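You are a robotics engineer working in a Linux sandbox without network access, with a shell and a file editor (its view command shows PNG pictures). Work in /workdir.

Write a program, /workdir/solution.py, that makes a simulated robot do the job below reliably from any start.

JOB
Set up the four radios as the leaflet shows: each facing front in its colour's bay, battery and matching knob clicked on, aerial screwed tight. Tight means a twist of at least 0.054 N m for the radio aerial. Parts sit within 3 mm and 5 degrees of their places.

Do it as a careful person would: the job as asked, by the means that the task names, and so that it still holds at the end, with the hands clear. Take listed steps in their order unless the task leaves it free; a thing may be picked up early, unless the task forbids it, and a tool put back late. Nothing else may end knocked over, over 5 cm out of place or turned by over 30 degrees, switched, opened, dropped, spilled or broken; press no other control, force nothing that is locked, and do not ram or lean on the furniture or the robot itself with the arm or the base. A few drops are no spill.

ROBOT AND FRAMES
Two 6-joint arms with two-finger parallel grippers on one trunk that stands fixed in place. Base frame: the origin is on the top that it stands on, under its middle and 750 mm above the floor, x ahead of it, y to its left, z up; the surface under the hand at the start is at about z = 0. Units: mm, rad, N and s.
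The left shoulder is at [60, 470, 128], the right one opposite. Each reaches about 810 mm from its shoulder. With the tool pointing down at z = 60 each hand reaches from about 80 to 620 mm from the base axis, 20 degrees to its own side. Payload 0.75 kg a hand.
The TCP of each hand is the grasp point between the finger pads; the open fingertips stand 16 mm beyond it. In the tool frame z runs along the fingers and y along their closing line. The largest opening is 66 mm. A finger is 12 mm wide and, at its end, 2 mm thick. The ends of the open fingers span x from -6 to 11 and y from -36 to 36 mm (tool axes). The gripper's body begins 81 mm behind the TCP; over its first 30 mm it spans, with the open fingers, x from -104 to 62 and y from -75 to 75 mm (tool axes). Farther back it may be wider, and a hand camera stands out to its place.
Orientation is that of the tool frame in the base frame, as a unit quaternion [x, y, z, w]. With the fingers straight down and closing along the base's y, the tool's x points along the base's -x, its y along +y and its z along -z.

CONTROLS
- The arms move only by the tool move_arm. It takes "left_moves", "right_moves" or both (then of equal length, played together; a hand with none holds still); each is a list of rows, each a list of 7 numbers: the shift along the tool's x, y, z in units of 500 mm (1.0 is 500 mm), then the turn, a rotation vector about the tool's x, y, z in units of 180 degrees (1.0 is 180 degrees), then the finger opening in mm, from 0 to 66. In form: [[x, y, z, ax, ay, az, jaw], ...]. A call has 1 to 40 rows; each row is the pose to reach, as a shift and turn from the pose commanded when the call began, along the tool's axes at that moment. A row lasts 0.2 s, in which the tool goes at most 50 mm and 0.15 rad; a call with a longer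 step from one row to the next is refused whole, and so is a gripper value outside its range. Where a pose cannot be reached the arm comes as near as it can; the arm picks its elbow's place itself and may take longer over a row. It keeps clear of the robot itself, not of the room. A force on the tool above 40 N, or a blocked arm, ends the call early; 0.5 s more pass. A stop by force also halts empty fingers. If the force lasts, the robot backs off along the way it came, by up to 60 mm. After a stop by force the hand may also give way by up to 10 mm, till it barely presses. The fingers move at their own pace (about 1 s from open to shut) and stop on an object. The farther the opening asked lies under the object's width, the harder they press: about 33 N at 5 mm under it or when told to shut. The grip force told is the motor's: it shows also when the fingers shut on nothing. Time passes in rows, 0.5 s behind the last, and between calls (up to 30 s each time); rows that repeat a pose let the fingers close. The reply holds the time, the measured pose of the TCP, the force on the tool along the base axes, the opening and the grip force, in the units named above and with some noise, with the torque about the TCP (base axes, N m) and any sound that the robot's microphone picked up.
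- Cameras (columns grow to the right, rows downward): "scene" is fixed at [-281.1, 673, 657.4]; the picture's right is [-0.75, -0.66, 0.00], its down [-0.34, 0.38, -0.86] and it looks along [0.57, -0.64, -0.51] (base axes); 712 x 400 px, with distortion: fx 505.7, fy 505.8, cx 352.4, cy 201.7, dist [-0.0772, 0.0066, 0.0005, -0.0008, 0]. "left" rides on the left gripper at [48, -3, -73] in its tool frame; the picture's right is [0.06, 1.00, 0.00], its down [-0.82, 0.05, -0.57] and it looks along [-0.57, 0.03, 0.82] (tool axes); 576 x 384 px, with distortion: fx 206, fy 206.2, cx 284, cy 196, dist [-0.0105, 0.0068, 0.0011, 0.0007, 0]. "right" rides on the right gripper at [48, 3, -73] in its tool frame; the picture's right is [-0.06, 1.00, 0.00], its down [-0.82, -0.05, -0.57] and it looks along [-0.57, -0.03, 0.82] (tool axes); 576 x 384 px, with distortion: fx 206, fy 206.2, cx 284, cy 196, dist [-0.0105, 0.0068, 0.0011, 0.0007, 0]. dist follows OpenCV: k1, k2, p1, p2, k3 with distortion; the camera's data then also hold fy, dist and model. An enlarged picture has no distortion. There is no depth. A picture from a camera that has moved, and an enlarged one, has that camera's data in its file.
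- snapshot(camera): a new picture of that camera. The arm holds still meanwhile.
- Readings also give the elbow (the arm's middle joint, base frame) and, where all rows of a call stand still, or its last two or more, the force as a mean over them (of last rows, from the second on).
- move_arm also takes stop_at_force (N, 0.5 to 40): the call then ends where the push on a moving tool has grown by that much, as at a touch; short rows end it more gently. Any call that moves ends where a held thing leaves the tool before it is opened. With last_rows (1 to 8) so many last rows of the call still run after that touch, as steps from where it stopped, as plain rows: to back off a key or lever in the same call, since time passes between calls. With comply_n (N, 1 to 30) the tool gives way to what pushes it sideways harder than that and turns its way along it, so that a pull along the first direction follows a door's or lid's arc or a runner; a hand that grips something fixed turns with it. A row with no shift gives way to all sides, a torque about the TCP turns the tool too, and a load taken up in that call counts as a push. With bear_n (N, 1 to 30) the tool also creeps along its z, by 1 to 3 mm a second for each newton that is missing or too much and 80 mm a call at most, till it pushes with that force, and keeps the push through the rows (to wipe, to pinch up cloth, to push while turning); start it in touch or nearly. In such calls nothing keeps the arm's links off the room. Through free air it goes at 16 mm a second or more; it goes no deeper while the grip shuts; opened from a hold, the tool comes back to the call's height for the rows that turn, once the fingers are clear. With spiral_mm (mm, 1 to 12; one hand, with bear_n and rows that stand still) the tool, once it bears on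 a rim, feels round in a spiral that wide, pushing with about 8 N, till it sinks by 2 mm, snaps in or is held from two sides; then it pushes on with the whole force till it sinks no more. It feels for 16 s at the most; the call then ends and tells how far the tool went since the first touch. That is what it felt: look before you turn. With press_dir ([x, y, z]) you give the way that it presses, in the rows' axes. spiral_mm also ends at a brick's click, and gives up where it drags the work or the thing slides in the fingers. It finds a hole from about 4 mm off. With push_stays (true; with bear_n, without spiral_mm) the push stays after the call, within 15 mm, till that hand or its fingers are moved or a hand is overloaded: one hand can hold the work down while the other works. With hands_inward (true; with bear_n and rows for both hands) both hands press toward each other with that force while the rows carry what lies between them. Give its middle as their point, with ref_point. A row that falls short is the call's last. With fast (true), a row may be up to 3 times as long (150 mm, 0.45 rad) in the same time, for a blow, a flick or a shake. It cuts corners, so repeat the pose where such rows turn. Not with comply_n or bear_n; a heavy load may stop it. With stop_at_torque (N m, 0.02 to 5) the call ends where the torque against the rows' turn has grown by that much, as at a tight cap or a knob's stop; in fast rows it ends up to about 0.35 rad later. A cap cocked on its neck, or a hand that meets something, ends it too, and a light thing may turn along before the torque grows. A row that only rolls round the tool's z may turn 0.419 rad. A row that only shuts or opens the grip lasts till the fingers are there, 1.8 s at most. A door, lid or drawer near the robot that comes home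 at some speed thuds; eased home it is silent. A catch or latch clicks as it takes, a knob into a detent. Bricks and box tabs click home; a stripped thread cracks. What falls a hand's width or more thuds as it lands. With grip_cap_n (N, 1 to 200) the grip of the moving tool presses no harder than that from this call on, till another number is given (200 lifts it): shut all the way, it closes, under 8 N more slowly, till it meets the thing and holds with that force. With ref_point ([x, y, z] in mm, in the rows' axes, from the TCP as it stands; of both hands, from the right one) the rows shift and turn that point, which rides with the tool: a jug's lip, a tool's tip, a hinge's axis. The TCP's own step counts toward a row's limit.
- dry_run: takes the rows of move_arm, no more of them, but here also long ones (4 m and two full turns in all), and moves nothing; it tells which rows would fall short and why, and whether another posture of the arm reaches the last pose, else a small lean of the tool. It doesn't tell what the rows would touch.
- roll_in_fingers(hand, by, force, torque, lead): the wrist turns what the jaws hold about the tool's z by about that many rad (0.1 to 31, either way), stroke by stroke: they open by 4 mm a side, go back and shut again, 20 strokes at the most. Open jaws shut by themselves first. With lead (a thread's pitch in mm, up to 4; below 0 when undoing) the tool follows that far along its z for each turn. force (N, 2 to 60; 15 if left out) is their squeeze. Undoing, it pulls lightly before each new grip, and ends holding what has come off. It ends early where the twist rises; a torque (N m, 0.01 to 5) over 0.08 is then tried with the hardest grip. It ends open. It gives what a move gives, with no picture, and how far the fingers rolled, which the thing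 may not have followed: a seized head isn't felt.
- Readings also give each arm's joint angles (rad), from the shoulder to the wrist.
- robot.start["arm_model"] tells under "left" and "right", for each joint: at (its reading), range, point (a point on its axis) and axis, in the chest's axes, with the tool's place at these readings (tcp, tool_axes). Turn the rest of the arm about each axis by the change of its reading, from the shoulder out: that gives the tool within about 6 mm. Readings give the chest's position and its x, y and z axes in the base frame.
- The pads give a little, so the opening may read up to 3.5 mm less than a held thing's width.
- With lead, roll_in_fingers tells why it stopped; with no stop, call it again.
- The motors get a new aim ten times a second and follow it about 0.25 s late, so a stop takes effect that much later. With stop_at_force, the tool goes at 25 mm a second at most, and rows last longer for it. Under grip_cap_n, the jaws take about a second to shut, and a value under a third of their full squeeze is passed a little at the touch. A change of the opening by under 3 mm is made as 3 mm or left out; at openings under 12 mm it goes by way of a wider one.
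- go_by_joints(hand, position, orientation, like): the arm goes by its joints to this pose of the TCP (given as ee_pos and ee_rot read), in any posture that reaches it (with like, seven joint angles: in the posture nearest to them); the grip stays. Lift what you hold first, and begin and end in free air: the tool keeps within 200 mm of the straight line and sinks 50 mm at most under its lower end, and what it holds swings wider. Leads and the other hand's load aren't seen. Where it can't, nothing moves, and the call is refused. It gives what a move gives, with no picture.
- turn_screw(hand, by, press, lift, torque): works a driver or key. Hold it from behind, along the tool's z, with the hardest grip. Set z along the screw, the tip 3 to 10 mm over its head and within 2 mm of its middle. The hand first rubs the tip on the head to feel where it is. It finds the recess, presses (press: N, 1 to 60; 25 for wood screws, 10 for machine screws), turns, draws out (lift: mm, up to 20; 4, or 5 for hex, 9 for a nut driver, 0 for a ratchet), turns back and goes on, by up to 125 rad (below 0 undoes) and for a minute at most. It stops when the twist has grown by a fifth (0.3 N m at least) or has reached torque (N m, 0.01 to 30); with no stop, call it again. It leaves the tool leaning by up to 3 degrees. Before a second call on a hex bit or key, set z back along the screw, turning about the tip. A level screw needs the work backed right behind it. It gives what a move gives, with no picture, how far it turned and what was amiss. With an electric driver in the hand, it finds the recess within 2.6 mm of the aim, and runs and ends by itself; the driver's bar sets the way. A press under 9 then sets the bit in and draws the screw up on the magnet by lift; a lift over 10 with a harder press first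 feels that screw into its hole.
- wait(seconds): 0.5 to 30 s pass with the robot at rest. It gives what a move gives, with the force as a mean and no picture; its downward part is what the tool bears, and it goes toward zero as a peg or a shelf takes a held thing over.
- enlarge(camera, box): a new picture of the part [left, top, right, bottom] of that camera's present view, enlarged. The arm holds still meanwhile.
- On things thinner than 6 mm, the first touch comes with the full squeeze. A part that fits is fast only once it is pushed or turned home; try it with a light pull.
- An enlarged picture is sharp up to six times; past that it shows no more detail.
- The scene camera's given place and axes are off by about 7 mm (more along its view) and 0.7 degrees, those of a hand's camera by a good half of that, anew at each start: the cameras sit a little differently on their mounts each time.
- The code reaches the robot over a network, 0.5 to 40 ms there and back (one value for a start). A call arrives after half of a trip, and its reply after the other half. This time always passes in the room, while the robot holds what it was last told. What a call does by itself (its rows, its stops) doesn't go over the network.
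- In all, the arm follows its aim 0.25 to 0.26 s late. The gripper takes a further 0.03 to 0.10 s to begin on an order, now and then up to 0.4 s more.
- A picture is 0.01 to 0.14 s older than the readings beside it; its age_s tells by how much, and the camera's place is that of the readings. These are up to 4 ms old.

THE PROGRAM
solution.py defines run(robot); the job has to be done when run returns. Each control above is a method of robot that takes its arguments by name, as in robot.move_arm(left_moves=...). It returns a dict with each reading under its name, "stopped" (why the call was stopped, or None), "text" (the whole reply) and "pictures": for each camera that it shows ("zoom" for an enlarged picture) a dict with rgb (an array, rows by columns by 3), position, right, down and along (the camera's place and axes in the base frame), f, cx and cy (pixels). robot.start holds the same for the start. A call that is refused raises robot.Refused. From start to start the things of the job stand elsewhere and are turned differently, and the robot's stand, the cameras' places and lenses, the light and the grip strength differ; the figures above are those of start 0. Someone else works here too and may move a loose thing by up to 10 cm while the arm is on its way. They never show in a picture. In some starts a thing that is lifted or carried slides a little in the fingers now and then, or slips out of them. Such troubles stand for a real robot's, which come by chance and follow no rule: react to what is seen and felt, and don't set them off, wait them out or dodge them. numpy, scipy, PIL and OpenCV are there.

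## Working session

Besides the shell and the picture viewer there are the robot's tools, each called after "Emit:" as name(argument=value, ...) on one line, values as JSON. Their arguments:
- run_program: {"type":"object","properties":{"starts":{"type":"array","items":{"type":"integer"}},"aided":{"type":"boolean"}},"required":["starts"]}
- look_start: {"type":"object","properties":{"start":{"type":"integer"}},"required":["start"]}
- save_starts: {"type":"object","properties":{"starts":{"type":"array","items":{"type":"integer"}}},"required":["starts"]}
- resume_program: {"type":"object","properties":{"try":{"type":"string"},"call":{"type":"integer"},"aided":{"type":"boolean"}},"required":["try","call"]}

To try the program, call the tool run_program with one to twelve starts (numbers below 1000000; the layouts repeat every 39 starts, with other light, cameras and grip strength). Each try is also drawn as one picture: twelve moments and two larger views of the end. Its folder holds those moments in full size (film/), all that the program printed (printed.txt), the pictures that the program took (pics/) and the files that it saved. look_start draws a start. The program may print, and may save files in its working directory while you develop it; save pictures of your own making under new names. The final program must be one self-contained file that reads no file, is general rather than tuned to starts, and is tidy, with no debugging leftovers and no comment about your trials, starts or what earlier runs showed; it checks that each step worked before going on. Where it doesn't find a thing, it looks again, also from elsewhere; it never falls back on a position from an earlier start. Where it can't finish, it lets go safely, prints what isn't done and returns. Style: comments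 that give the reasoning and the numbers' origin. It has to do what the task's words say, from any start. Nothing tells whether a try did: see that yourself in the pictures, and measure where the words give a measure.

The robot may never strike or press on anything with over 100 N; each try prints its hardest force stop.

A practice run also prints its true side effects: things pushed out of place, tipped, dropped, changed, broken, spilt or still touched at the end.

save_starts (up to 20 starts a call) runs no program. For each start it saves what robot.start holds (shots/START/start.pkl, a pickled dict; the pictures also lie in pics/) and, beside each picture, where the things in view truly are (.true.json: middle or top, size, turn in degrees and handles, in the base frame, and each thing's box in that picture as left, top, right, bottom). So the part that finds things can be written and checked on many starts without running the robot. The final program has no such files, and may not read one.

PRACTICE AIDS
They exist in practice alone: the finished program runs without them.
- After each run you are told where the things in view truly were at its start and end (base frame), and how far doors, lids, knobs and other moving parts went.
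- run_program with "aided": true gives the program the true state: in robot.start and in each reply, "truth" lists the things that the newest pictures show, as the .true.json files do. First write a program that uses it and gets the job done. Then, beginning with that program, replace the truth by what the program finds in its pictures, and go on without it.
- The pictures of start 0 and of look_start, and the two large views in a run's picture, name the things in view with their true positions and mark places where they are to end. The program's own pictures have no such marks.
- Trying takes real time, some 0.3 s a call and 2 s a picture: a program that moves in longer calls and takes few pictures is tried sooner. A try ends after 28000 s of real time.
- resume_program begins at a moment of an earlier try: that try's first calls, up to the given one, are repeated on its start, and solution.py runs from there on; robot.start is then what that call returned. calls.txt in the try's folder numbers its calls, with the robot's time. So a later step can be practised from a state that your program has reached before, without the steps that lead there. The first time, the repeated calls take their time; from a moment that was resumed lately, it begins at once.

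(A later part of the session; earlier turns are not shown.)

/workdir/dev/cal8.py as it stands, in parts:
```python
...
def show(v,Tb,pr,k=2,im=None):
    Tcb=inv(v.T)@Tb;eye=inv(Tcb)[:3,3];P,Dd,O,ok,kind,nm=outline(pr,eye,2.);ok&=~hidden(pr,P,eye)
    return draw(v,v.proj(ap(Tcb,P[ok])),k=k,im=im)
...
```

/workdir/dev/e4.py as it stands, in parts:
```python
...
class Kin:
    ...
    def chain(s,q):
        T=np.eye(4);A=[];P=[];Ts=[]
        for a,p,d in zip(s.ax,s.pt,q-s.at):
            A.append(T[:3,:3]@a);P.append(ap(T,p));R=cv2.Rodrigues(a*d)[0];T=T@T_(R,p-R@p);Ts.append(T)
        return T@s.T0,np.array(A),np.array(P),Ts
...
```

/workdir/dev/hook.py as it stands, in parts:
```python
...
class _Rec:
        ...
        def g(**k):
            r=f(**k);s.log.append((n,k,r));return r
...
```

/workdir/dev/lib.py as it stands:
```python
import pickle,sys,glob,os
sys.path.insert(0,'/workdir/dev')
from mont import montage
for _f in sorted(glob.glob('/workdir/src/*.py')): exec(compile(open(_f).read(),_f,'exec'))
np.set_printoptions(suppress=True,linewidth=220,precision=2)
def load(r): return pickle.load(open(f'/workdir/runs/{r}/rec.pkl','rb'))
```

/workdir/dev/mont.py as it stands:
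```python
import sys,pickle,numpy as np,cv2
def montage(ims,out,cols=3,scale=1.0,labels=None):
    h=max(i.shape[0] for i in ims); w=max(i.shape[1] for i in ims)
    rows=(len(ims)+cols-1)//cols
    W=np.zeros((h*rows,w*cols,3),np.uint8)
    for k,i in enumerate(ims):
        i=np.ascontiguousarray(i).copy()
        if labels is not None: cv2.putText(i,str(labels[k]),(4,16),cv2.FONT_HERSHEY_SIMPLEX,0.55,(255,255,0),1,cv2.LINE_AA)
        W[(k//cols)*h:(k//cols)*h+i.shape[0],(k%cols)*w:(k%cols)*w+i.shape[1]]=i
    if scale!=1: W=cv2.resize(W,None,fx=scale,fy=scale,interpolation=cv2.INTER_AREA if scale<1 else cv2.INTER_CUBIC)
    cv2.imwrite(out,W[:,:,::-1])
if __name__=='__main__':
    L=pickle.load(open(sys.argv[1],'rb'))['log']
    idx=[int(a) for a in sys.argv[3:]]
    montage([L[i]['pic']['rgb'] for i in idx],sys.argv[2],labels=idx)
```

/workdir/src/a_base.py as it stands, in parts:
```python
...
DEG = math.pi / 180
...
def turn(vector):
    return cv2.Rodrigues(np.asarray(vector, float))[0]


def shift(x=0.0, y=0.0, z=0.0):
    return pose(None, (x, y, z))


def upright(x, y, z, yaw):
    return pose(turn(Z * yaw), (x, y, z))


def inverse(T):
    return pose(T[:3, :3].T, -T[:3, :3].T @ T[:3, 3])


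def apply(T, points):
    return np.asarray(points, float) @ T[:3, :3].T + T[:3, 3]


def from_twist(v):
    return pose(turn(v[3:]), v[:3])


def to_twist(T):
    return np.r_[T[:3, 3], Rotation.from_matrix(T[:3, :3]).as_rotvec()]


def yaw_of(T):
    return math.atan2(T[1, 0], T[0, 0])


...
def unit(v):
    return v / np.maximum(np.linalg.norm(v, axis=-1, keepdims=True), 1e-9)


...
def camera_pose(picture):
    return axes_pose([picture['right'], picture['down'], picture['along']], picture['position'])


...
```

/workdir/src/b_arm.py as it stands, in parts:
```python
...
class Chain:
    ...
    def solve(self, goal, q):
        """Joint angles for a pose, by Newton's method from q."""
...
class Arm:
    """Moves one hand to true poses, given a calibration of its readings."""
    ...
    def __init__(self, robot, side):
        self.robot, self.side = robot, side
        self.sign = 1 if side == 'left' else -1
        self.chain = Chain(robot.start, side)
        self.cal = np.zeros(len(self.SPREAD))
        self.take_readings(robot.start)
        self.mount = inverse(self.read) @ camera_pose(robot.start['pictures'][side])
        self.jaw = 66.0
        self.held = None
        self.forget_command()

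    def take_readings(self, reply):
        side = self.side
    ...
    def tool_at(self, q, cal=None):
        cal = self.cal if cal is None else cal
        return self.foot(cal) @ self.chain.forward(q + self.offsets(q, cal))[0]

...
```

```bash
cd /workdir; cat > src/c_shapes.py <<'E'

# ---------------------------------------------------------------- the parts' shapes

class Shape:
    """A part in its own frame (origin under its middle, front toward -y): solids, which hide things
    and must not be hit, and short pieces of edge, which are looked for in pictures."""

    def __init__(self, tint=None, is_round=False, spacing=2.5):
        self.tint, self.is_round, self.spacing = tint, is_round, spacing
        self.boxes, self.rods = [], []
        self.edges = np.zeros((0, 14))      # centre, direction, the two faces' normals, rounding, side

    def add_edge(self, centres, direction, normal1, normal2, rounding, side=0):
        count = len(centres)
        columns = [np.broadcast_to(v, (count, 3)) for v in (centres, direction, normal1, normal2)]
        columns += [np.broadcast_to(v, count) for v in (rounding, side)]
        self.edges = np.r_[self.edges, np.column_stack(columns)]

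    def steps(self, start, end):
        return np.linspace(start, end, max(3, int(np.linalg.norm(np.subtract(end, start)) / self.spacing)))

    def box(self, low, high, rounding, open_end=0):
        """open_end -1 or 1: the bottom or top runs into another solid and shows no edge."""
        low, high = np.array(low, float), np.array(high, float)
        self.boxes.append((low, high, rounding))
        middle, half = (low + high) / 2, (high - low) / 2 - rounding
        for a, b, c in ((X, Y, Z), (Y, Z, X), (Z, X, Y)):
            for n1, n2 in itertools.product((b, -b), (c, -c)):
                if open_end == 0 or (n1 + n2)[2] != open_end:
                    corner, along = middle + (n1 + n2) * half, a * (half - 1)
                    self.add_edge(self.steps(corner - along, corner + along), a, n1, n2, rounding)
        return self

    def rod(self, x, y, heights, radii, rounding, rims):
        """An upright, slightly tapered cylinder; rims tells which of bottom (-1) and top (1) show."""
        self.rods.append((np.array([x, y]), heights, radii, rounding))
        angles = np.linspace(0, 2 * math.pi, int(5 * max(radii)), endpoint=False)
        out = np.c_[np.cos(angles), np.sin(angles), 0 * angles]
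        for end, z, radius in zip((-1, 1), heights, radii):
            if end in rims:
                self.add_edge((x, y, z - end * rounding) + out * (radius - rounding), np.cross(Z, out),
                              out, end * Z, rounding)
        axis = self.steps((x, y, heights[0] + rounding + 0.5), (x, y, heights[1] - rounding - 0.5))
        for side in (-1, 1):
            self.add_edge(axis, Z, 0 * Z, 0 * Z, np.interp(axis[:, 2], heights, radii), side)
        return self

    def mark(self, left, right, front, back, z):
        """A rectangle on a top face: a label, or the rim of a hole."""
        corners = np.array([(left, front, z), (right, front, z), (right, back, z), (left, back, z)], float)
        for a, b in zip(corners, np.roll(corners, -1, 0)):
            along = unit(b - a)
            self.add_edge(self.steps(a + along, b - along), along, Z, Z, 0.0)
        return self

    def outline(self, eye):
        """The edges as seen from eye: points, directions, outward normals, and which are silhouette.
        A rounded edge shows where the line of sight grazes it, or along its middle between two lit faces."""
        centre, along, n1, n2 = (self.edges[:, k:k + 3] for k in (0, 3, 6, 9))
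        radius, side = self.edges[:, 12], self.edges[:, 13]
        sight = eye - centre
        sight -= along * np.sum(sight * along, 1)[:, None]
        lit1, lit2 = np.sum(sight * n1, 1) > radius, np.sum(sight * n2, 1) > radius
        aside = np.cross(along, unit(sight))
        aside *= np.where(side != 0, side, np.sign(np.sum(aside * (n1 + n2), 1)))[:, None]
        near = np.minimum(radius / np.maximum(np.linalg.norm(sight, axis=1), 1e-6), 1)[:, None]
        silhouette = ~(lit1 & lit2)
        out = np.where(silhouette[:, None], near * unit(sight) + np.sqrt(1 - near ** 2) * aside, unit(n1 + n2))
        seen = lit1 | lit2 | ((side != 0) & (near[:, 0] < 0.8))
        return (centre + radius[:, None] * out)[seen], along[seen], out[seen], silhouette[seen]

    def hides(self, points, eye, margin=0.0):
        """Which lines from points to eye pass through the solids, grown by margin."""
        way = eye - points
        way = np.where(np.abs(way) < 1e-9, 1e-9, way)
        first, hidden = 0.3 / np.linalg.norm(way, axis=1), np.zeros(len(points), bool)
        for low, high, rounding in self.boxes:
            inset = 0.6 + 0.3 * rounding - margin
            a, b = (low + inset - points) / way, (high - inset - points) / way
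            hidden |= np.maximum(np.minimum(a, b).max(1), first) < np.minimum(np.maximum(a, b).min(1), 1)
        for centre, heights, radii, rounding in self.rods:
            inset = 0.6 + 0.3 * rounding - margin
            off, flat = points[:, :2] - centre, np.sum(way[:, :2] ** 2, 1)
            middle = -np.sum(off * way[:, :2], 1) / flat
            half = np.sqrt(np.maximum(middle ** 2 - (np.sum(off ** 2, 1) - (min(radii) - inset) ** 2) / flat, 0))
            a, b = ((z - points[:, 2]) / way[:, 2] for z in (heights[0] + inset, heights[1] - inset))
            enter = np.maximum.reduce([middle - half, np.minimum(a, b), first])
            hidden |= enter < np.minimum(np.minimum(middle + half, np.maximum(a, b)), 1)
        return hidden

    def distance(self, points):
        """From each point to the nearest solid."""
        gaps = [np.maximum(low - points, points - high) for low, high, _ in self.boxes]
        gaps += [np.c_[np.linalg.norm(points[:, :2] - centre, axis=1) - max(radii),
                       np.maximum(heights[0] - points[:, 2], points[:, 2] - heights[1])]
                 for centre, heights, radii, _ in self.rods]
        return np.min([np.linalg.norm(np.maximum(g, 0), axis=1) + np.minimum(g.max(1), 0) for g in gaps], 0)

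    @property
    def height(self):
        return max([high[2] for _, high, _ in self.boxes] + [rod[1][1] for rod in self.rods])


# All sizes were measured by fitting these shapes to enlarged pictures of the parts.
COLOURS = ('red', 'yellow', 'green', 'blue')    # the labels, from left to right as on the leaflet
BAY_X = (-117.0, -39.0, 39.0, 117.0)
BAY_Y, BAY_FLOOR, CHARGER_TOP, LABEL_Y = 14.0, 12.0, 34.0, -31.0
BOARD_TOP = 9.0
TOWER_TOP, TOWER_Y, SLEEVE_TOP = 98.0, -9.0, 42.0
STUD, SHAFT = (-12.8, TOWER_Y), (13.2, TOWER_Y)     # for the aerial and the knob
STUD_TOP, SHAFT_TOP = 104.5, 106.5

CHARGER = Shape(spacing=4.0).box((-160, -50, 0), (160, 50, CHARGER_TOP), 0.0, open_end=-1)
for x_bay in BAY_X:
    CHARGER.mark(x_bay - 26, x_bay + 26, LABEL_Y - 11, LABEL_Y + 11, CHARGER_TOP + 0.2)

RADIO = (Shape().box((-28, -20, 0), (28, 20, SLEEVE_TOP), 0.7)
         .box((-24, -19.8, SLEEVE_TOP - 4), (24, 1.7, TOWER_TOP), 2.0, open_end=-1)
         .rod(*STUD, (TOWER_TOP, STUD_TOP), (3, 3), 0.6, rims=(1,))
         .rod(*SHAFT, (TOWER_TOP, SHAFT_TOP), (3, 3), 0.6, rims=(1,)))
BATTERY = (Shape('grey').box((-26, -8.5, 35.5), (26, 8.5, 92), 1.8)
           .box((-24, -8.5, 0), (24, 5, 38.5), 1.0, open_end=1))
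KNOB = Shape(is_round=True, spacing=1.5).rod(0, 0, (0, 17), (8.5, 8.0), 0.8, rims=(-1, 1))
AERIAL = (Shape('black', is_round=True, spacing=1.5).rod(0, 0, (0, 30), (7, 7), 0.5, rims=(-1,))
          .rod(0, 0, (36, 62), (5.4, 4.8), 1.9, rims=(1,)))


class Part:
    """A thing in the room. While it is held, in_hand is its pose in the tool frame."""

    def __init__(self, name, shape, colour=None, T=None):
        self.name, self.shape, self.colour, self.T = name, shape, colour, T
        self.tint = colour or shape.tint
        self.in_hand = None
        self.buried = 0.0       # so much of its foot is hidden in a holder

    def __str__(self):
        return f'{self.colour} {self.name}' if self.colour else self.name

E
cat > src/d_vision.py <<'E'

# ---------------------------------------------------------------- pictures

def finger_corners(width):
    """One finger's corners in the tool frame, at its tip and well back, on the side of +y."""
    y = width / 2
    return np.array([(-2.4, y, 16), (7.6, y, 16), (-2.4, y + 2, 16), (7.6, y + 2, 16),
                     (-16, y, -65), (28, y, -65), (-16, y + 32, -65), (30, y + 32, -65)])


class View:
    """A hand camera's picture, with the joint readings at which it was taken."""

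    def __init__(self, arm, picture):
        self.arm, self.width = arm, arm.width
        self.q = arm.chain.solve(camera_pose(picture) @ inverse(arm.mount), arm.q)
        self.focal = np.array([picture['f'], picture.get('fy', picture['f'])])
        self.centre = np.array([picture['cx'], picture['cy']])
        self.dist = picture.get('dist')
        image = cv2.GaussianBlur(picture['rgb'].astype(np.float32), (0, 0), 0.7)
        self.size = np.array(image.shape[1::-1])
        if arm.white is None:
            arm.white = self.table_colour(image)
        self.image = image / arm.white      # the table reads 1 in each channel, whatever the light
        self.tints = {}
        self.update()

    @staticmethod
    def table_colour(image):
        """In an overview, the table is the brighter of the nearly colourless things above the fingers."""
        pixels = image[:len(image) // 3].reshape(-1, 3)
        pixels = pixels[pixels.min(1) >= min(0.78, np.quantile(pixels.min(1) / (pixels.max(1) + 1), 0.8))
                        * (pixels.max(1) + 1)]
        light = pixels.sum(1)
        return np.median(pixels[light >= 0.8 * np.quantile(light, 0.9)], 0).astype(np.float32)

    def update(self):
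        """Takes over the arm's present calibration."""
        self.tool = self.arm.tool_at(self.q)
        self.T = self.tool @ self.arm.eye()
        mask = np.zeros(self.image.shape[:2], np.uint8)
        for side in (-1, 1):
            corners = apply(inverse(self.arm.eye()), finger_corners(self.width) * (1, side, 1))
            cv2.fillConvexPoly(mask, cv2.convexHull(self.project(corners).astype(np.int32)), 1)
        self.fingers = cv2.dilate(mask, np.ones((3 + 2 * int(self.focal[0] / 150),) * 2, np.uint8))

    def project(self, points):
        """From the camera frame to pixels."""
        xy = points[..., :2] / np.maximum(points[..., 2:], 1.0)
        if self.dist is not None:
            k1, k2, p1, p2 = self.dist[:4]
            r2 = np.minimum(np.sum(xy * xy, -1, keepdims=True), 4.0)
            xy = xy * (1 + k1 * r2 + k2 * r2 * r2 + 2 * (xy @ (p2, p1))[..., None]) + r2 * (p2, p1)
        return self.centre + self.focal * xy

    def pixels(self, points):
        return self.project(apply(inverse(self.T), points))

    def on_level(self, pixel, z):
        """Where the line of sight through a pixel meets that height (the slight distortion left out)."""
        ray = self.T[:3, :3] @ np.r_[(pixel - self.centre) / self.focal, 1]
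        return self.T[:3, 3] + ray * (z - self.T[2, 3]) / min(ray[2], -0.01)

    def shows(self, pixels):
        """Which pixels lie in the picture and clear of the fingers."""
        inside = np.all((pixels > 3) & (pixels < self.size - 4), -1)
        u, v = np.moveaxis(np.clip(pixels, 0, self.size - 1).astype(int), -1, 0)
        return inside & (self.fingers[v, u] == 0)

    @staticmethod
    def sample(image, pixels):
        pixels = np.ascontiguousarray(pixels, np.float32)
        return cv2.remap(image, pixels, None, cv2.INTER_LINEAR, borderMode=cv2.BORDER_REPLICATE)

    def tint(self, name):
        """How well each pixel fits a colour, from 0 to 1. Yellow needs a high saturation to part it
        from the boards' wood, whose hue is near."""
        if name not in self.tints:
            hue, saturation, value = cv2.split(cv2.cvtColor(self.image, cv2.COLOR_RGB2HSV))
            if name == 'black':
                fit = (0.42 - value) / 0.12
            elif name == 'grey':
                fit = np.minimum((0.26 - saturation) / 0.1, (value - 0.3) / 0.1)
            else:
                middle, spread, least = {'red': (2, 18, 0.35), 'yellow': (50, 14, 0.58), 'green': (135, 45, 0.25),
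                                         'blue': (222, 30, 0.33), 'wood': (33, 14, 0.18)}[name]
                off = np.abs((hue - middle + 180) % 360 - 180)
                fit = np.minimum.reduce([(spread - off) / 5, (saturation - least) / 0.1, (value - 0.15) / 0.08])
            self.tints[name] = np.clip(fit, 0, 1).astype(np.float32)
        return self.tints[name]

    def outline(self, part, T, others):
        """The edges of part, standing at T, that this picture should show, in the part's frame."""
        eye = apply(inverse(T), self.T[:3, 3])
        points, along, out, silhouette = part.shape.outline(eye)
        world = apply(T, points)
        keep = self.shows(self.pixels(world)) & (points[:, 2] >= part.buried - 0.5)
        keep[keep] = ~part.shape.hides(points[keep], eye)
        for other in others:
            if other is not part and other.T is not None and keep.any():
                back = inverse(other.T)
                keep[keep] = ~other.shape.hides(apply(back, world[keep]), apply(back, self.T[:3, 3]), 0.5)
        return points[keep], along[keep], out[keep], silhouette[keep]

    def edges_near(self, pixels, normals, reach):
        """For each pixel the offset along its normal to the likeliest edge, and that edge's contrast."""
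        offsets = np.arange(-reach - 1.5, reach + 1.51, 0.5)
        lines = pixels[:, None] + offsets[:, None] * normals[:, None]
        sideways = normals[:, None, ::-1] * (1, -1)
        profile = sum(self.sample(self.image, lines + k * sideways) for k in (-1.5, 0, 1.5)) / 3
        slope = np.linalg.norm(profile[:, 2:] - profile[:, :-2], axis=2)
        before, peak, after = slope[:, :-2], slope[:, 1:-1], slope[:, 2:]
        offsets = offsets[2:-2]
        merit = np.where((peak >= before) & (peak > after), np.sqrt(peak) * np.exp(-0.5 * (offsets / reach) ** 2), 0)
        best = np.arange(len(merit)), merit.argmax(1)
        between = (before[best] - after[best]) / np.minimum(before[best] - 2 * peak[best] + after[best], -1e-9)
        return offsets[best[1]] + np.clip(between, -1, 1) / 4, np.where(merit[best] > 0, peak[best], 0)


def normals_in_picture(view, to_camera, points, along):
    pixels = view.project(apply(to_camera, points))
    tangents = unit(view.project(apply(to_camera, points + 0.2 * along)) - pixels)
    return pixels, tangents[:, ::-1] * (-1, 1)


def spread(across, up, tilt, yaw):
    """Uncertainty of a part's pose, in mm and degrees."""
    return np.array([across, across, up, tilt * DEG, tilt * DEG, yaw * DEG])


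class Sighting:
    """A part's pose fitted to the edges in one picture, starting from a guess that is good to within
    the first of reaches (mm). The fit is held toward `expected` by the uncertainty `doubt`."""

    def __init__(self, view, part, guess, doubt, others=(), reaches=(2.0, 1.2, 0.8, 0.5, 0.5), expected=None):
        self.view, self.part, self.T = view, part, guess
        self.support, self.count = 0.0, 0
        expected = guess if expected is None else expected
        for reach in reaches:
            points, along, _, silhouette = view.outline(part, self.T, others)
            if len(points) < 12:
                self.support = 0.0
                return
            to_camera = inverse(view.T) @ self.T
            pixels, normals = normals_in_picture(view, to_camera, points, along)
            scale = view.focal[0] / np.median(apply(to_camera, points)[:, 2])       # pixels per mm
            offsets, contrast = view.edges_near(pixels, normals, max(2.0, reach * scale))
            slopes = np.stack([np.sum((view.project(apply(to_camera, points + 0.01 * axis)) - pixels) * normals, 1)
                               for axis in (X, Y, Z)], 1) / 0.01
            J = np.c_[slopes, np.cross(points, slopes)]
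            # An edge is good to a fraction of a pixel plus what the shapes lack; one that is faint,
            # or a crease in a rounded surface, counts for less.
            noise = (0.7 + 0.3 * scale) * np.where(silhouette | (part.shape is CHARGER), 1.0, 2.0)
            trust = np.clip((contrast - 0.015) / 0.04, 0, 1) / noise ** 2
            off, step = to_twist(inverse(expected) @ self.T), np.zeros(6)
            for _ in range(4):
                weights = trust / (1 + ((offsets - J @ step) / max(0.6, reach * scale / 2.5)) ** 2)
                H = J.T @ (J * weights[:, None])
                step = np.linalg.solve(H + np.diag(doubt ** -2.0), J.T @ (weights * offsets) - off / doubt ** 2)
            self.T = self.T @ from_twist(step)
            rest = offsets - J @ step
            self.support = np.mean((np.abs(rest) < max(0.9, 0.45 * scale)) & (contrast > 0.025))
        self.count = len(points)
        self.in_camera = inverse(view.T) @ self.T
        # What this picture alone says of the pose, as six equations, none trusted beyond 0.2 mm or 0.1 degrees.
        floor = spread(0.2, 0.2, 0.1, 0.1)
        u, s, v = np.linalg.svd(J * floor * np.sqrt(weights)[:, None], full_matrices=False)
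        self.rows = (s / np.hypot(1, s))[:, None] * v / floor
        self.rest = u.T @ (rest * np.sqrt(weights)) / np.hypot(1, s)

    def misfit(self, in_camera):
        return self.rows @ to_twist(inverse(self.in_camera) @ in_camera) - self.rest


def scan(views, part, T, radius, step, others=()):
    """Slides the part's outline about on its level. Gives the best pose and its score, which is near 1
    if the outline lies on edges with the part's colour inside and not outside."""
    line = np.arange(-radius, radius + 0.01, step)
    slides = np.array([(x, y, 0) for x in line for y in line])
    total, weight = np.zeros(len(slides)), 1e-6
    for view in views:
        points, along, out, silhouette = view.outline(part, T, others)
        if silhouette.sum() < 8:
            continue
        pick = np.linspace(0, len(points) - 1, min(len(points), 110)).astype(int)
        points, along, out, silhouette = points[pick], along[pick], out[pick], silhouette[pick]
        to_camera = inverse(view.T) @ T
        pixels, normals = normals_in_picture(view, to_camera, points, along)
        normals *= np.sign(np.sum(normals * (view.project(apply(to_camera, points + out)) - pixels), 1))[:, None]
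        gap = max(1.5, step * view.focal[0] / np.median(apply(to_camera, points)[:, 2]))
        slid = view.pixels(apply(T, points) + slides[:, None])
        inner, outer = slid - gap * normals, slid + gap * normals
        contrast = np.linalg.norm(view.sample(view.image, inner) - view.sample(view.image, outer), axis=2)
        tint = view.tint(part.tint)
        border = (view.sample(tint, inner) * (1 - 0.7 * view.sample(tint, outer)))[:, silhouette]
        share = min(1.0, len(pick) / 60)
        total += share * (0.4 * np.minimum(contrast / 0.2, 1).mean(1) + 0.6 * border.mean(1))
        weight += share
    best = total.argmax()
    return total[best] / max(weight, 0.6), shift(*slides[best]) @ T


def likely_spots(views, part, area, level, count):
    """Up to count places in area (x0, x1, y0, y1) where all views show the part's colour along an
    upright line and something else around it."""
    xs, ys = np.arange(area[0], area[1], 3.0), np.arange(area[2], area[3], 3.0)
    grid = np.stack(np.meshgrid(xs, ys, [level], indexing='ij'), -1)[:, :, 0]
    height, radius = part.shape.height, 16 if part.shape.is_round else 42
    core = [f * height * Z for f in (0.45, 0.65, 0.85)]
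    ring = [turn(Z * a) @ (radius, 0, 0.65 * height) for a in np.arange(6) * math.pi / 3]
    means = []
    for probes in (core, ring):
        total, seen = 0.0, 0.0
        for view, probe in itertools.product(views, probes):
            pixels = view.pixels(grid + probe)
            shown = view.shows(pixels)
            total, seen = total + shown * view.sample(view.tint(part.tint), pixels), seen + shown
        means.append(total / (seen + 0.3))
    merit = cv2.GaussianBlur(means[0] - 0.8 * means[1], (0, 0), radius / 16)
    spots = []
    while len(spots) < count and merit.max() > 0.2:
        spots.append(grid[np.unravel_index(merit.argmax(), merit.shape)])
        merit[np.linalg.norm(grid - spots[-1], axis=2) < 0.7 * radius] = 0
    return spots


def search(views, part, spots, others=()):
    """The best standing pose of the part near each spot, with its score, best first."""
    found = []
    for spot in spots:
        if part.shape.is_round:
            _, T = scan(views, part, shift(*spot), 9, 1.5, others)
            found.append(scan(views, part, T, 2, 1.0, others))
            continue
        rough = [scan(views, part, upright(*spot, yaw * DEG), 15, 3.0, others) for yaw in range(0, 360, 15)]
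        rough.sort(key=lambda hit: -hit[0])
        found.append(max((scan(views, part, T @ upright(0, 0, 0, yaw * DEG), 3, 1.0, others)
                          for _, T in rough[:4] for yaw in (-8, -4, 0, 4, 8)), key=lambda hit: hit[0]))
    return sorted(found, key=lambda hit: -hit[0])


def charger_from_labels(view):
    """The charger's pose as this view sees it, from two or more of its labels; None without them.
    Good to some millimetres even before the arm is calibrated."""
    blobs = []
    for colour, x in zip(COLOURS, BAY_X):
        mask = (view.tint(colour) > 0.5).astype(np.uint8)
        for contour in cv2.findContours(mask, cv2.RETR_EXTERNAL, cv2.CHAIN_APPROX_NONE)[0]:
            if len(contour) < 30 or not view.shows(contour[:, 0]).all():
                continue
            flat = np.array([view.on_level(p, CHARGER_TOP)[:2] for p in contour[::2, 0]], np.float32)
            middle, sides, _ = cv2.minAreaRect(flat)
            if 40 < max(sides) < 66 and 15 < min(sides) < 30 and cv2.contourArea(flat) > 0.75 * np.prod(sides):
                blobs.append((x, np.array(middle)))
    best = []
    for (x1, p1), (x2, p2) in itertools.combinations(blobs, 2):
        if x1 != x2 and abs(np.linalg.norm((p2 - p1) / (x2 - x1)) - 1) < 0.2:
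            row = [(x, p) for x, p in blobs if np.linalg.norm(p1 + (x - x1) * (p2 - p1) / (x2 - x1) - p) < 14]
            if len(row) > len(best):
                best = row
    if not best:
        return None
    (x1, p1), (x2, p2) = best[0], best[-1]
    guess = upright(*p1, 0, math.atan2(*(p2 - p1)[::-1])) @ shift(-x1, -LABEL_Y)
    labels = np.array([(x, LABEL_Y, CHARGER_TOP) for x, _ in best])
    pixels = view.pixels([(*p, CHARGER_TOP) for _, p in best])
    loose = spread(30, 10, 2, 10) if not view.arm.cal[:6].any() else spread(30, 3, 0.6, 10)

    def misfit(v):
        return np.r_[(view.pixels(apply(guess @ from_twist(v * loose), labels)) - pixels).ravel() / 0.5, v]

    return guess @ from_twist(least_squares(misfit, np.zeros(6)).x * loose)


def calibrate_mount(arm, views):
    """Finds how the camera sits on the hand from three edges of each finger: the tip, the far inner
    edge and the near outer edge."""
    lines = []
    for view in views:
        y = view.width / 2
        ends = [((-1.6, y, 16), (6.8, y, 16)), ((-2.7, y, 14), (-7.2, y, -14)), ((8.1, y + 2.4, 14), (15.1, y + 11.3, -14))]
        points = np.concatenate([np.linspace(a, b, 14) for a, b in ends])
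        along = np.repeat([unit(np.subtract(b, a)) for a, b in ends], 14, 0)
        lines.append((np.r_[points, points * (1, -1, 1)], np.r_[along, along * (1, -1, 1)]))

    def contrast(move):
        total = 0.0
        for view, (points, along) in zip(views, lines):
            pixels, normals = normals_in_picture(view, inverse(arm.mount @ shift(*move)), points, along)
            inner, outer = (view.sample(view.tint('black'), pixels[None] + k * normals) for k in (-5, 5))
            total += np.abs(inner - outer).sum()
        return total

    mount = np.zeros(6)
    for radius, step in ((12, 2.0), (2, 0.7)):
        line = np.arange(-radius, radius + 0.01, step)
        mount[:3] = max((mount[:3] + move for move in itertools.product(line, repeat=3)), key=contrast)
    for reach in (8, 5, 3, 3):
        targets = []
        for view, (points, along) in zip(views, lines):
            pixels, normals = normals_in_picture(view, inverse(arm.mount @ from_twist(mount)), points, along)
            offsets, strength = view.edges_near(pixels, normals, reach)
            targets.append((pixels + offsets[:, None] * normals, normals * (strength > 0.03)[:, None]))

        def misfit(v):
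            back = inverse(arm.mount @ from_twist(v))
            return np.concatenate([np.sum((view.project(apply(back, points)) - pixels) * normals, 1)
                                   for view, (points, _), (pixels, normals) in zip(views, lines, targets)]
                                  + [v / Arm.SPREAD[12:18]])

        mount = least_squares(misfit, mount, loss='soft_l1', x_scale=Arm.SPREAD[12:18]).x
    arm.cal[12:18] = mount
    arm.mount_misfit = misfit
    return np.median(np.abs(misfit(mount)))


def calibrate(arm, sightings, movable):
    """Fits the arm's calibration, and the places of the movable parts, to all its sightings."""
    count = len(arm.cal)
    views = {s.view for s in sightings}
    scales = np.r_[Arm.SPREAD, np.tile([30, 30, 10 * DEG], len(movable))]

    def places(v):
        moved = {part: part.T @ upright(x, y, 0, yaw) for part, (x, y, yaw) in zip(movable, v[count:].reshape(-1, 3))}
        return {s.part: moved.get(s.part, s.part.T) for s in sightings}

    def misfit(scaled):
        v = scaled * scales
        cameras = {view: inverse(arm.tool_at(view.q, v[:count]) @ arm.eye(v[:count])) for view in views}
        at = places(v)
        errors = [s.misfit(cameras[s.view] @ at[s.part]) for s in sightings]
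        # A sighting that is far off, as of a part that was moved since, loses its say.
        errors = [e * (1 + e @ e / 20) ** -0.4 for e in errors]
        fingers = arm.mount_misfit(v[12:18])
        return np.concatenate(errors + [0.5 * fingers / (1 + fingers ** 2) ** 0.25, scaled])

    start = np.r_[arm.cal, np.zeros(3 * len(movable))] / scales
    v = least_squares(misfit, start, max_nfev=15, ftol=1e-3, diff_step=1e-5).x * scales
    arm.cal = v[:count]
    for part, T in places(v).items():
        part.T = T
    for view in views:
        view.update()

E
python - <<'E'
s=open('src/b_arm.py').read()
s=s.replace("""        self.held = None
""","""        self.held = None
        self.white = None           # the table's colour in this camera
        self.mount_misfit = None    # how well a pose of the camera explains the fingers' edges
""")
open('src/b_arm.py','w').write(s)
E
cat >> dev/lib.py <<'E'
class FakeRobot:
    def __init__(s,st): s.start=st
def draw(view,pts,col=(255,0,255),im=None,k=1):
    if im is None: im=cv2.resize(np.clip(view.image*150,0,255).astype(np.uint8),None,fx=k,fy=k,interpolation=cv2.INTER_CUBIC)
    for u,v in pts:
        if -5<u<view.size[0]+5 and -5<v<view.size[1]+5: cv2.circle(im,(int(round(((u+.5)*k-.5)*16)),int(round(((v+.5)*k-.5)*16))),9,col,-1,cv2.LINE_AA,4)
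    return im
def overlay(view,items,others=(),k=1):
    im=draw(view,[],k=k)
    for part,T in items:
        P=view.outline(part,T,others)[0];draw(view,view.pixels(apply(T,P)),im=im,k=k)
    return im
def truth_of(st,log):
    th={}
    for r in [st]+[l[2] for l in log]:
        for t in r.get('truth') or []: th.setdefault((t['name'],round(t['centre'][0]/20),round(t['centre'][1]/20)),t)
    return list(th.values())
E
cat > dev/v1.py <<'E'
from lib import *
import time
st,log,notes=load(sys.argv[1]);ims=[];TR=truth_of(st,log)
ch=Part('charger',CHARGER)
for side in ('right','left'):
    arm=Arm(FakeRobot(st),side);V={}
    for n in notes:
        if n[0]=='pic' and n[1]==side:
            arm.q=n[4];arm.width=n[5];V.setdefault(n[2],[]).append(View(arm,list(log[n[3]][2]['pictures'].values())[0]))
    t=time.time();e=calibrate_mount(arm,V['fing']);print(side,'white',arm.white,'mount',e,arm.cal[12:15],arm.cal[15:18]/DEG,time.time()-t)
    S=[]
    for v in V['find']+V['charger']:
        v.update();g=charger_from_labels(v)
        if g is None: print('no labels');continue
        s=Sighting(v,ch,g,spread(10,10,4,4),reaches=(5,4,3,2,1,1));S.append(s)
        if ch.T is None: ch.T=upright(*s.T[:2,3],0,yaw_of(s.T))
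        d=to_twist(inverse(ch.T)@s.T);t=time.time();calibrate(arm,S,[ch] if side=='right' else [])
        print(round(s.support,2),s.count,d[:3],d[3:]/DEG,ch.T[:2,3],round(time.time()-t,1))
    print([round(np.linalg.norm(s.misfit(inverse(s.view.T)@ch.T)),1) for s in S],arm.cal[:6]/DEG,arm.cal[6:9],arm.cal[9:12]/DEG,arm.cal[12:15],arm.cal[18:]/DEG)
    if 'board' not in V: break
    B=V['board'];[v.update() for v in B];parts=[ch];area=(120,440,*sorted((arm.sign*110,arm.sign*520)))
    for name,shape,col,k in [('radio',RADIO,c,1) for c in COLOURS]+[('knob',KNOB,c,1) for c in COLOURS]+[('aerial',AERIAL,None,2),('battery',BATTERY,None,2)]:
        t=time.time();p=Part(name,shape,col);p.buried={'aerial':13,'battery':14}.get(name,0)
        hits=search(B,p,likely_spots(B,p,area,9,k+2),parts)
        print(str(p),[(round(a,2),T[:2,3].round(),round(yaw_of(T)/DEG)) for a,T in hits],round(time.time()-t,1))
        for a,T in hits[:k]:
            if a>0.5: q=Part(name,shape,col,T);q.buried=p.buried;parts.append(q)
    if side=='right': ims=[overlay(v,[(p,p.T) for p in parts],parts)[:260] for v in B+V['charger'][3:5]]
montage(ims,'pics/a.png')
print([(t['name'][:12],t['centre'][:2],t['yaw']) for t in TR])
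E
python dev/v1.py 009_start10 | sed 's/np.float64//g;s/array//g'
```

```text
right white [152.41 163.6  173.15] mount 0.15941704553150465 [4.19 0.7  3.95] [-0.25  0.72  0.39] 0.31203627586364746
1.0 196 [0.   0.   8.22] [-0.75 -1.77 -0.01] [223.44  58.61] 0.1
1.0 240 [-18.36  -4.11  -1.88] [0.39 0.58 0.2 ] [236.58  61.04] 0.2
0.89 283 [-1.88  1.28 -0.05] [-0.42  0.96 -0.21] [243.12  60.81] 0.2
1.0 312 [-0.27 -1.38  1.55] [ 0.58 -0.16  0.29] [245.1   62.55] 0.2
0.99 342 [-0.73 -0.39  0.35] [-0.91  0.37 -0.28] [245.24  61.22] 0.3
0.84 279 [-0.47 -0.66  1.47] [-1.22  0.34 -0.01] [245.55  60.97] 0.3
no labels
[(0.7), (2.7), (2.2), (2.5), (2.5), (3.8)] [ 0.03  0.71  0.4  -1.57 -0.8   3.85] [-0.01  0.01  1.44] [ 0.16 -0.31  0.  ] [5.52 0.93 4.08] [-0.29 -0.  ]
red radio [((0.74), ([ 376., -313.]), -90), ((0.47), ([ 376., -307.]), -83), ((0.4), ([ 377., -325.]), -90)] 1.3
yellow radio [] 0.1
green radio [((0.63), ([ 373., -192.]), -90), ((0.57), ([ 372., -196.]), -90), ((0.39), ([ 386., -163.]), 45)] 1.7
blue radio [] 0.1
red knob [((0.86), ([ 364., -293.]), 0), ((0.85), ([ 370., -336.]), 0), ((0.59), ([ 390., -292.]), 0)] 0.1
yellow knob [] 0.1
green knob [((0.96), ([ 232., -346.]), 0), ((0.92), ([ 364., -212.]), 0), ((0.0), ([ 384., -213.]), 0)] 0.1
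blue knob [((0.86), ([ 245., -208.]), 0)] 0.1
aerial [((0.86), ([ 228., -171.]), 0), ((0.8), ([ 231., -290.]), 0), ((0.68), ([ 380., -216.]), 0), ((0.4), ([ 142., -500.]), 0)] 0.1
battery [((0.83), ([ 306., -316.]), -90), ((0.68), ([ 302., -195.]), -86), ((0.52), ([ 166., -229.]), 0), ((0.47), ([ 184., -262.]), 90)] 2.4
left white [160.65 169.59 173.84] mount 0.17830947024543864 [ 0.75 -1.41 -1.19] [ 0.4  -0.11 -0.29] 0.5407702922821045
0.86 251 [-11.35 -13.05  -5.12] [-2.73  1.62  3.54] [245.55  60.97] 0.2
0.93 342 [-1.84  0.02  1.63] [-0.65  0.29 -0.16] [245.55  60.97] 0.2
0.9 342 [ 1.09 -0.4  -0.29] [-0.13 -0.15 -0.08] [245.55  60.97] 0.2
0.98 358 [-0.11  0.49 -1.22] [ 1.26 -0.31  0.08] [245.55  60.97] 0.3
0.88 337 [-0.55 -0.42  0.05] [-0.13  0.14 -0.04] [245.55  60.97] 0.2
no labels
0.98 342 [ 0.47 -0.76 -1.08] [-0.61  0.01  0.03] [245.55  60.97] 0.3
[(2.3), (1.4), (1.5), (4.4), (1.7), (1.9)] [-0.77  0.01 -0.19  3.23  0.19 -3.63] [ 6.55  2.49 -2.11] [-0.67  0.04  0.06] [ 0.22 -1.92 -1.21] [0.4  0.54]
red radio [] 0.1
yellow radio [((0.7), ([357., 414.]), -90), ((0.61), ([357., 416.]), -90), ((0.33), ([345., 395.]), -150)] 1.1
green radio [((0.25), ([225., 130.]), 101), ((0.24), ([243., 107.]), 128)] 1.3
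blue radio [((0.64), ([341., 302.]), -71), ((0.44), ([338., 311.]), -71), ((0.28), ([150., 155.]), 127)] 2.0
red knob [((0.99), ([212., 384.]), 0)] 0.1
yellow knob [((0.95), ([213., 264.]), 0), ((0.84), ([345., 392.]), 0), ((0.25), ([362., 458.]), 0)] 0.1
green knob [((0.0), ([193.,  99.]), 0)] 0.1
blue knob [((0.0), ([344., 321.]), 0), ((0.0), ([154., 111.]), 0), ((0.0), ([337., 318.]), 0)] 0.1
aerial [((0.82), ([213., 442.]), 0), ((0.78), ([212., 320.]), 0), ((0.35), ([156., 488.]), 0), ((0.34), ([143., 180.]), 0)] 0.2
battery [((0.79), ([287., 293.]), -90), ((0.79), ([287., 413.]), -90), ((0.67), ([286., 416.]), -90), ((0.63), ([155., 516.]), -45)] 2.2
[('radio charge', [240.0, 63.0], 155.0), ('red crew rad', [373.0, -309.0], -88.0), ('yellow crew ', [351.0, 415.0], -90.0), ('green crew r', [368.0, -189.0], -88.0), ('blue crew ra', [336.0, 304.0], -69.0), ('radio batter', [303.0, -312.0], -88.0), ('red channel ', [207.0, 386.0], -90.0), ('radio aerial', [228.0, -287.0], -88.0), ('radio batter', [280.0, 414.0], -90.0), ('yellow chann', [208.0, 266.0], -90.0), ('radio aerial', [206.0, 442.0], -90.0), ('radio batter', [298.0, -192.0], -88.0), ('green channe', [230.0, -343.0], -88.0), ('radio aerial', [223.0, -167.0], -88.0), ('radio batter', [281.0, 294.0], -90.0), ('blue channel', [242.0, -204.0], 177.0), ('radio aerial', [207.0, 322.0], -90.0)]
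```

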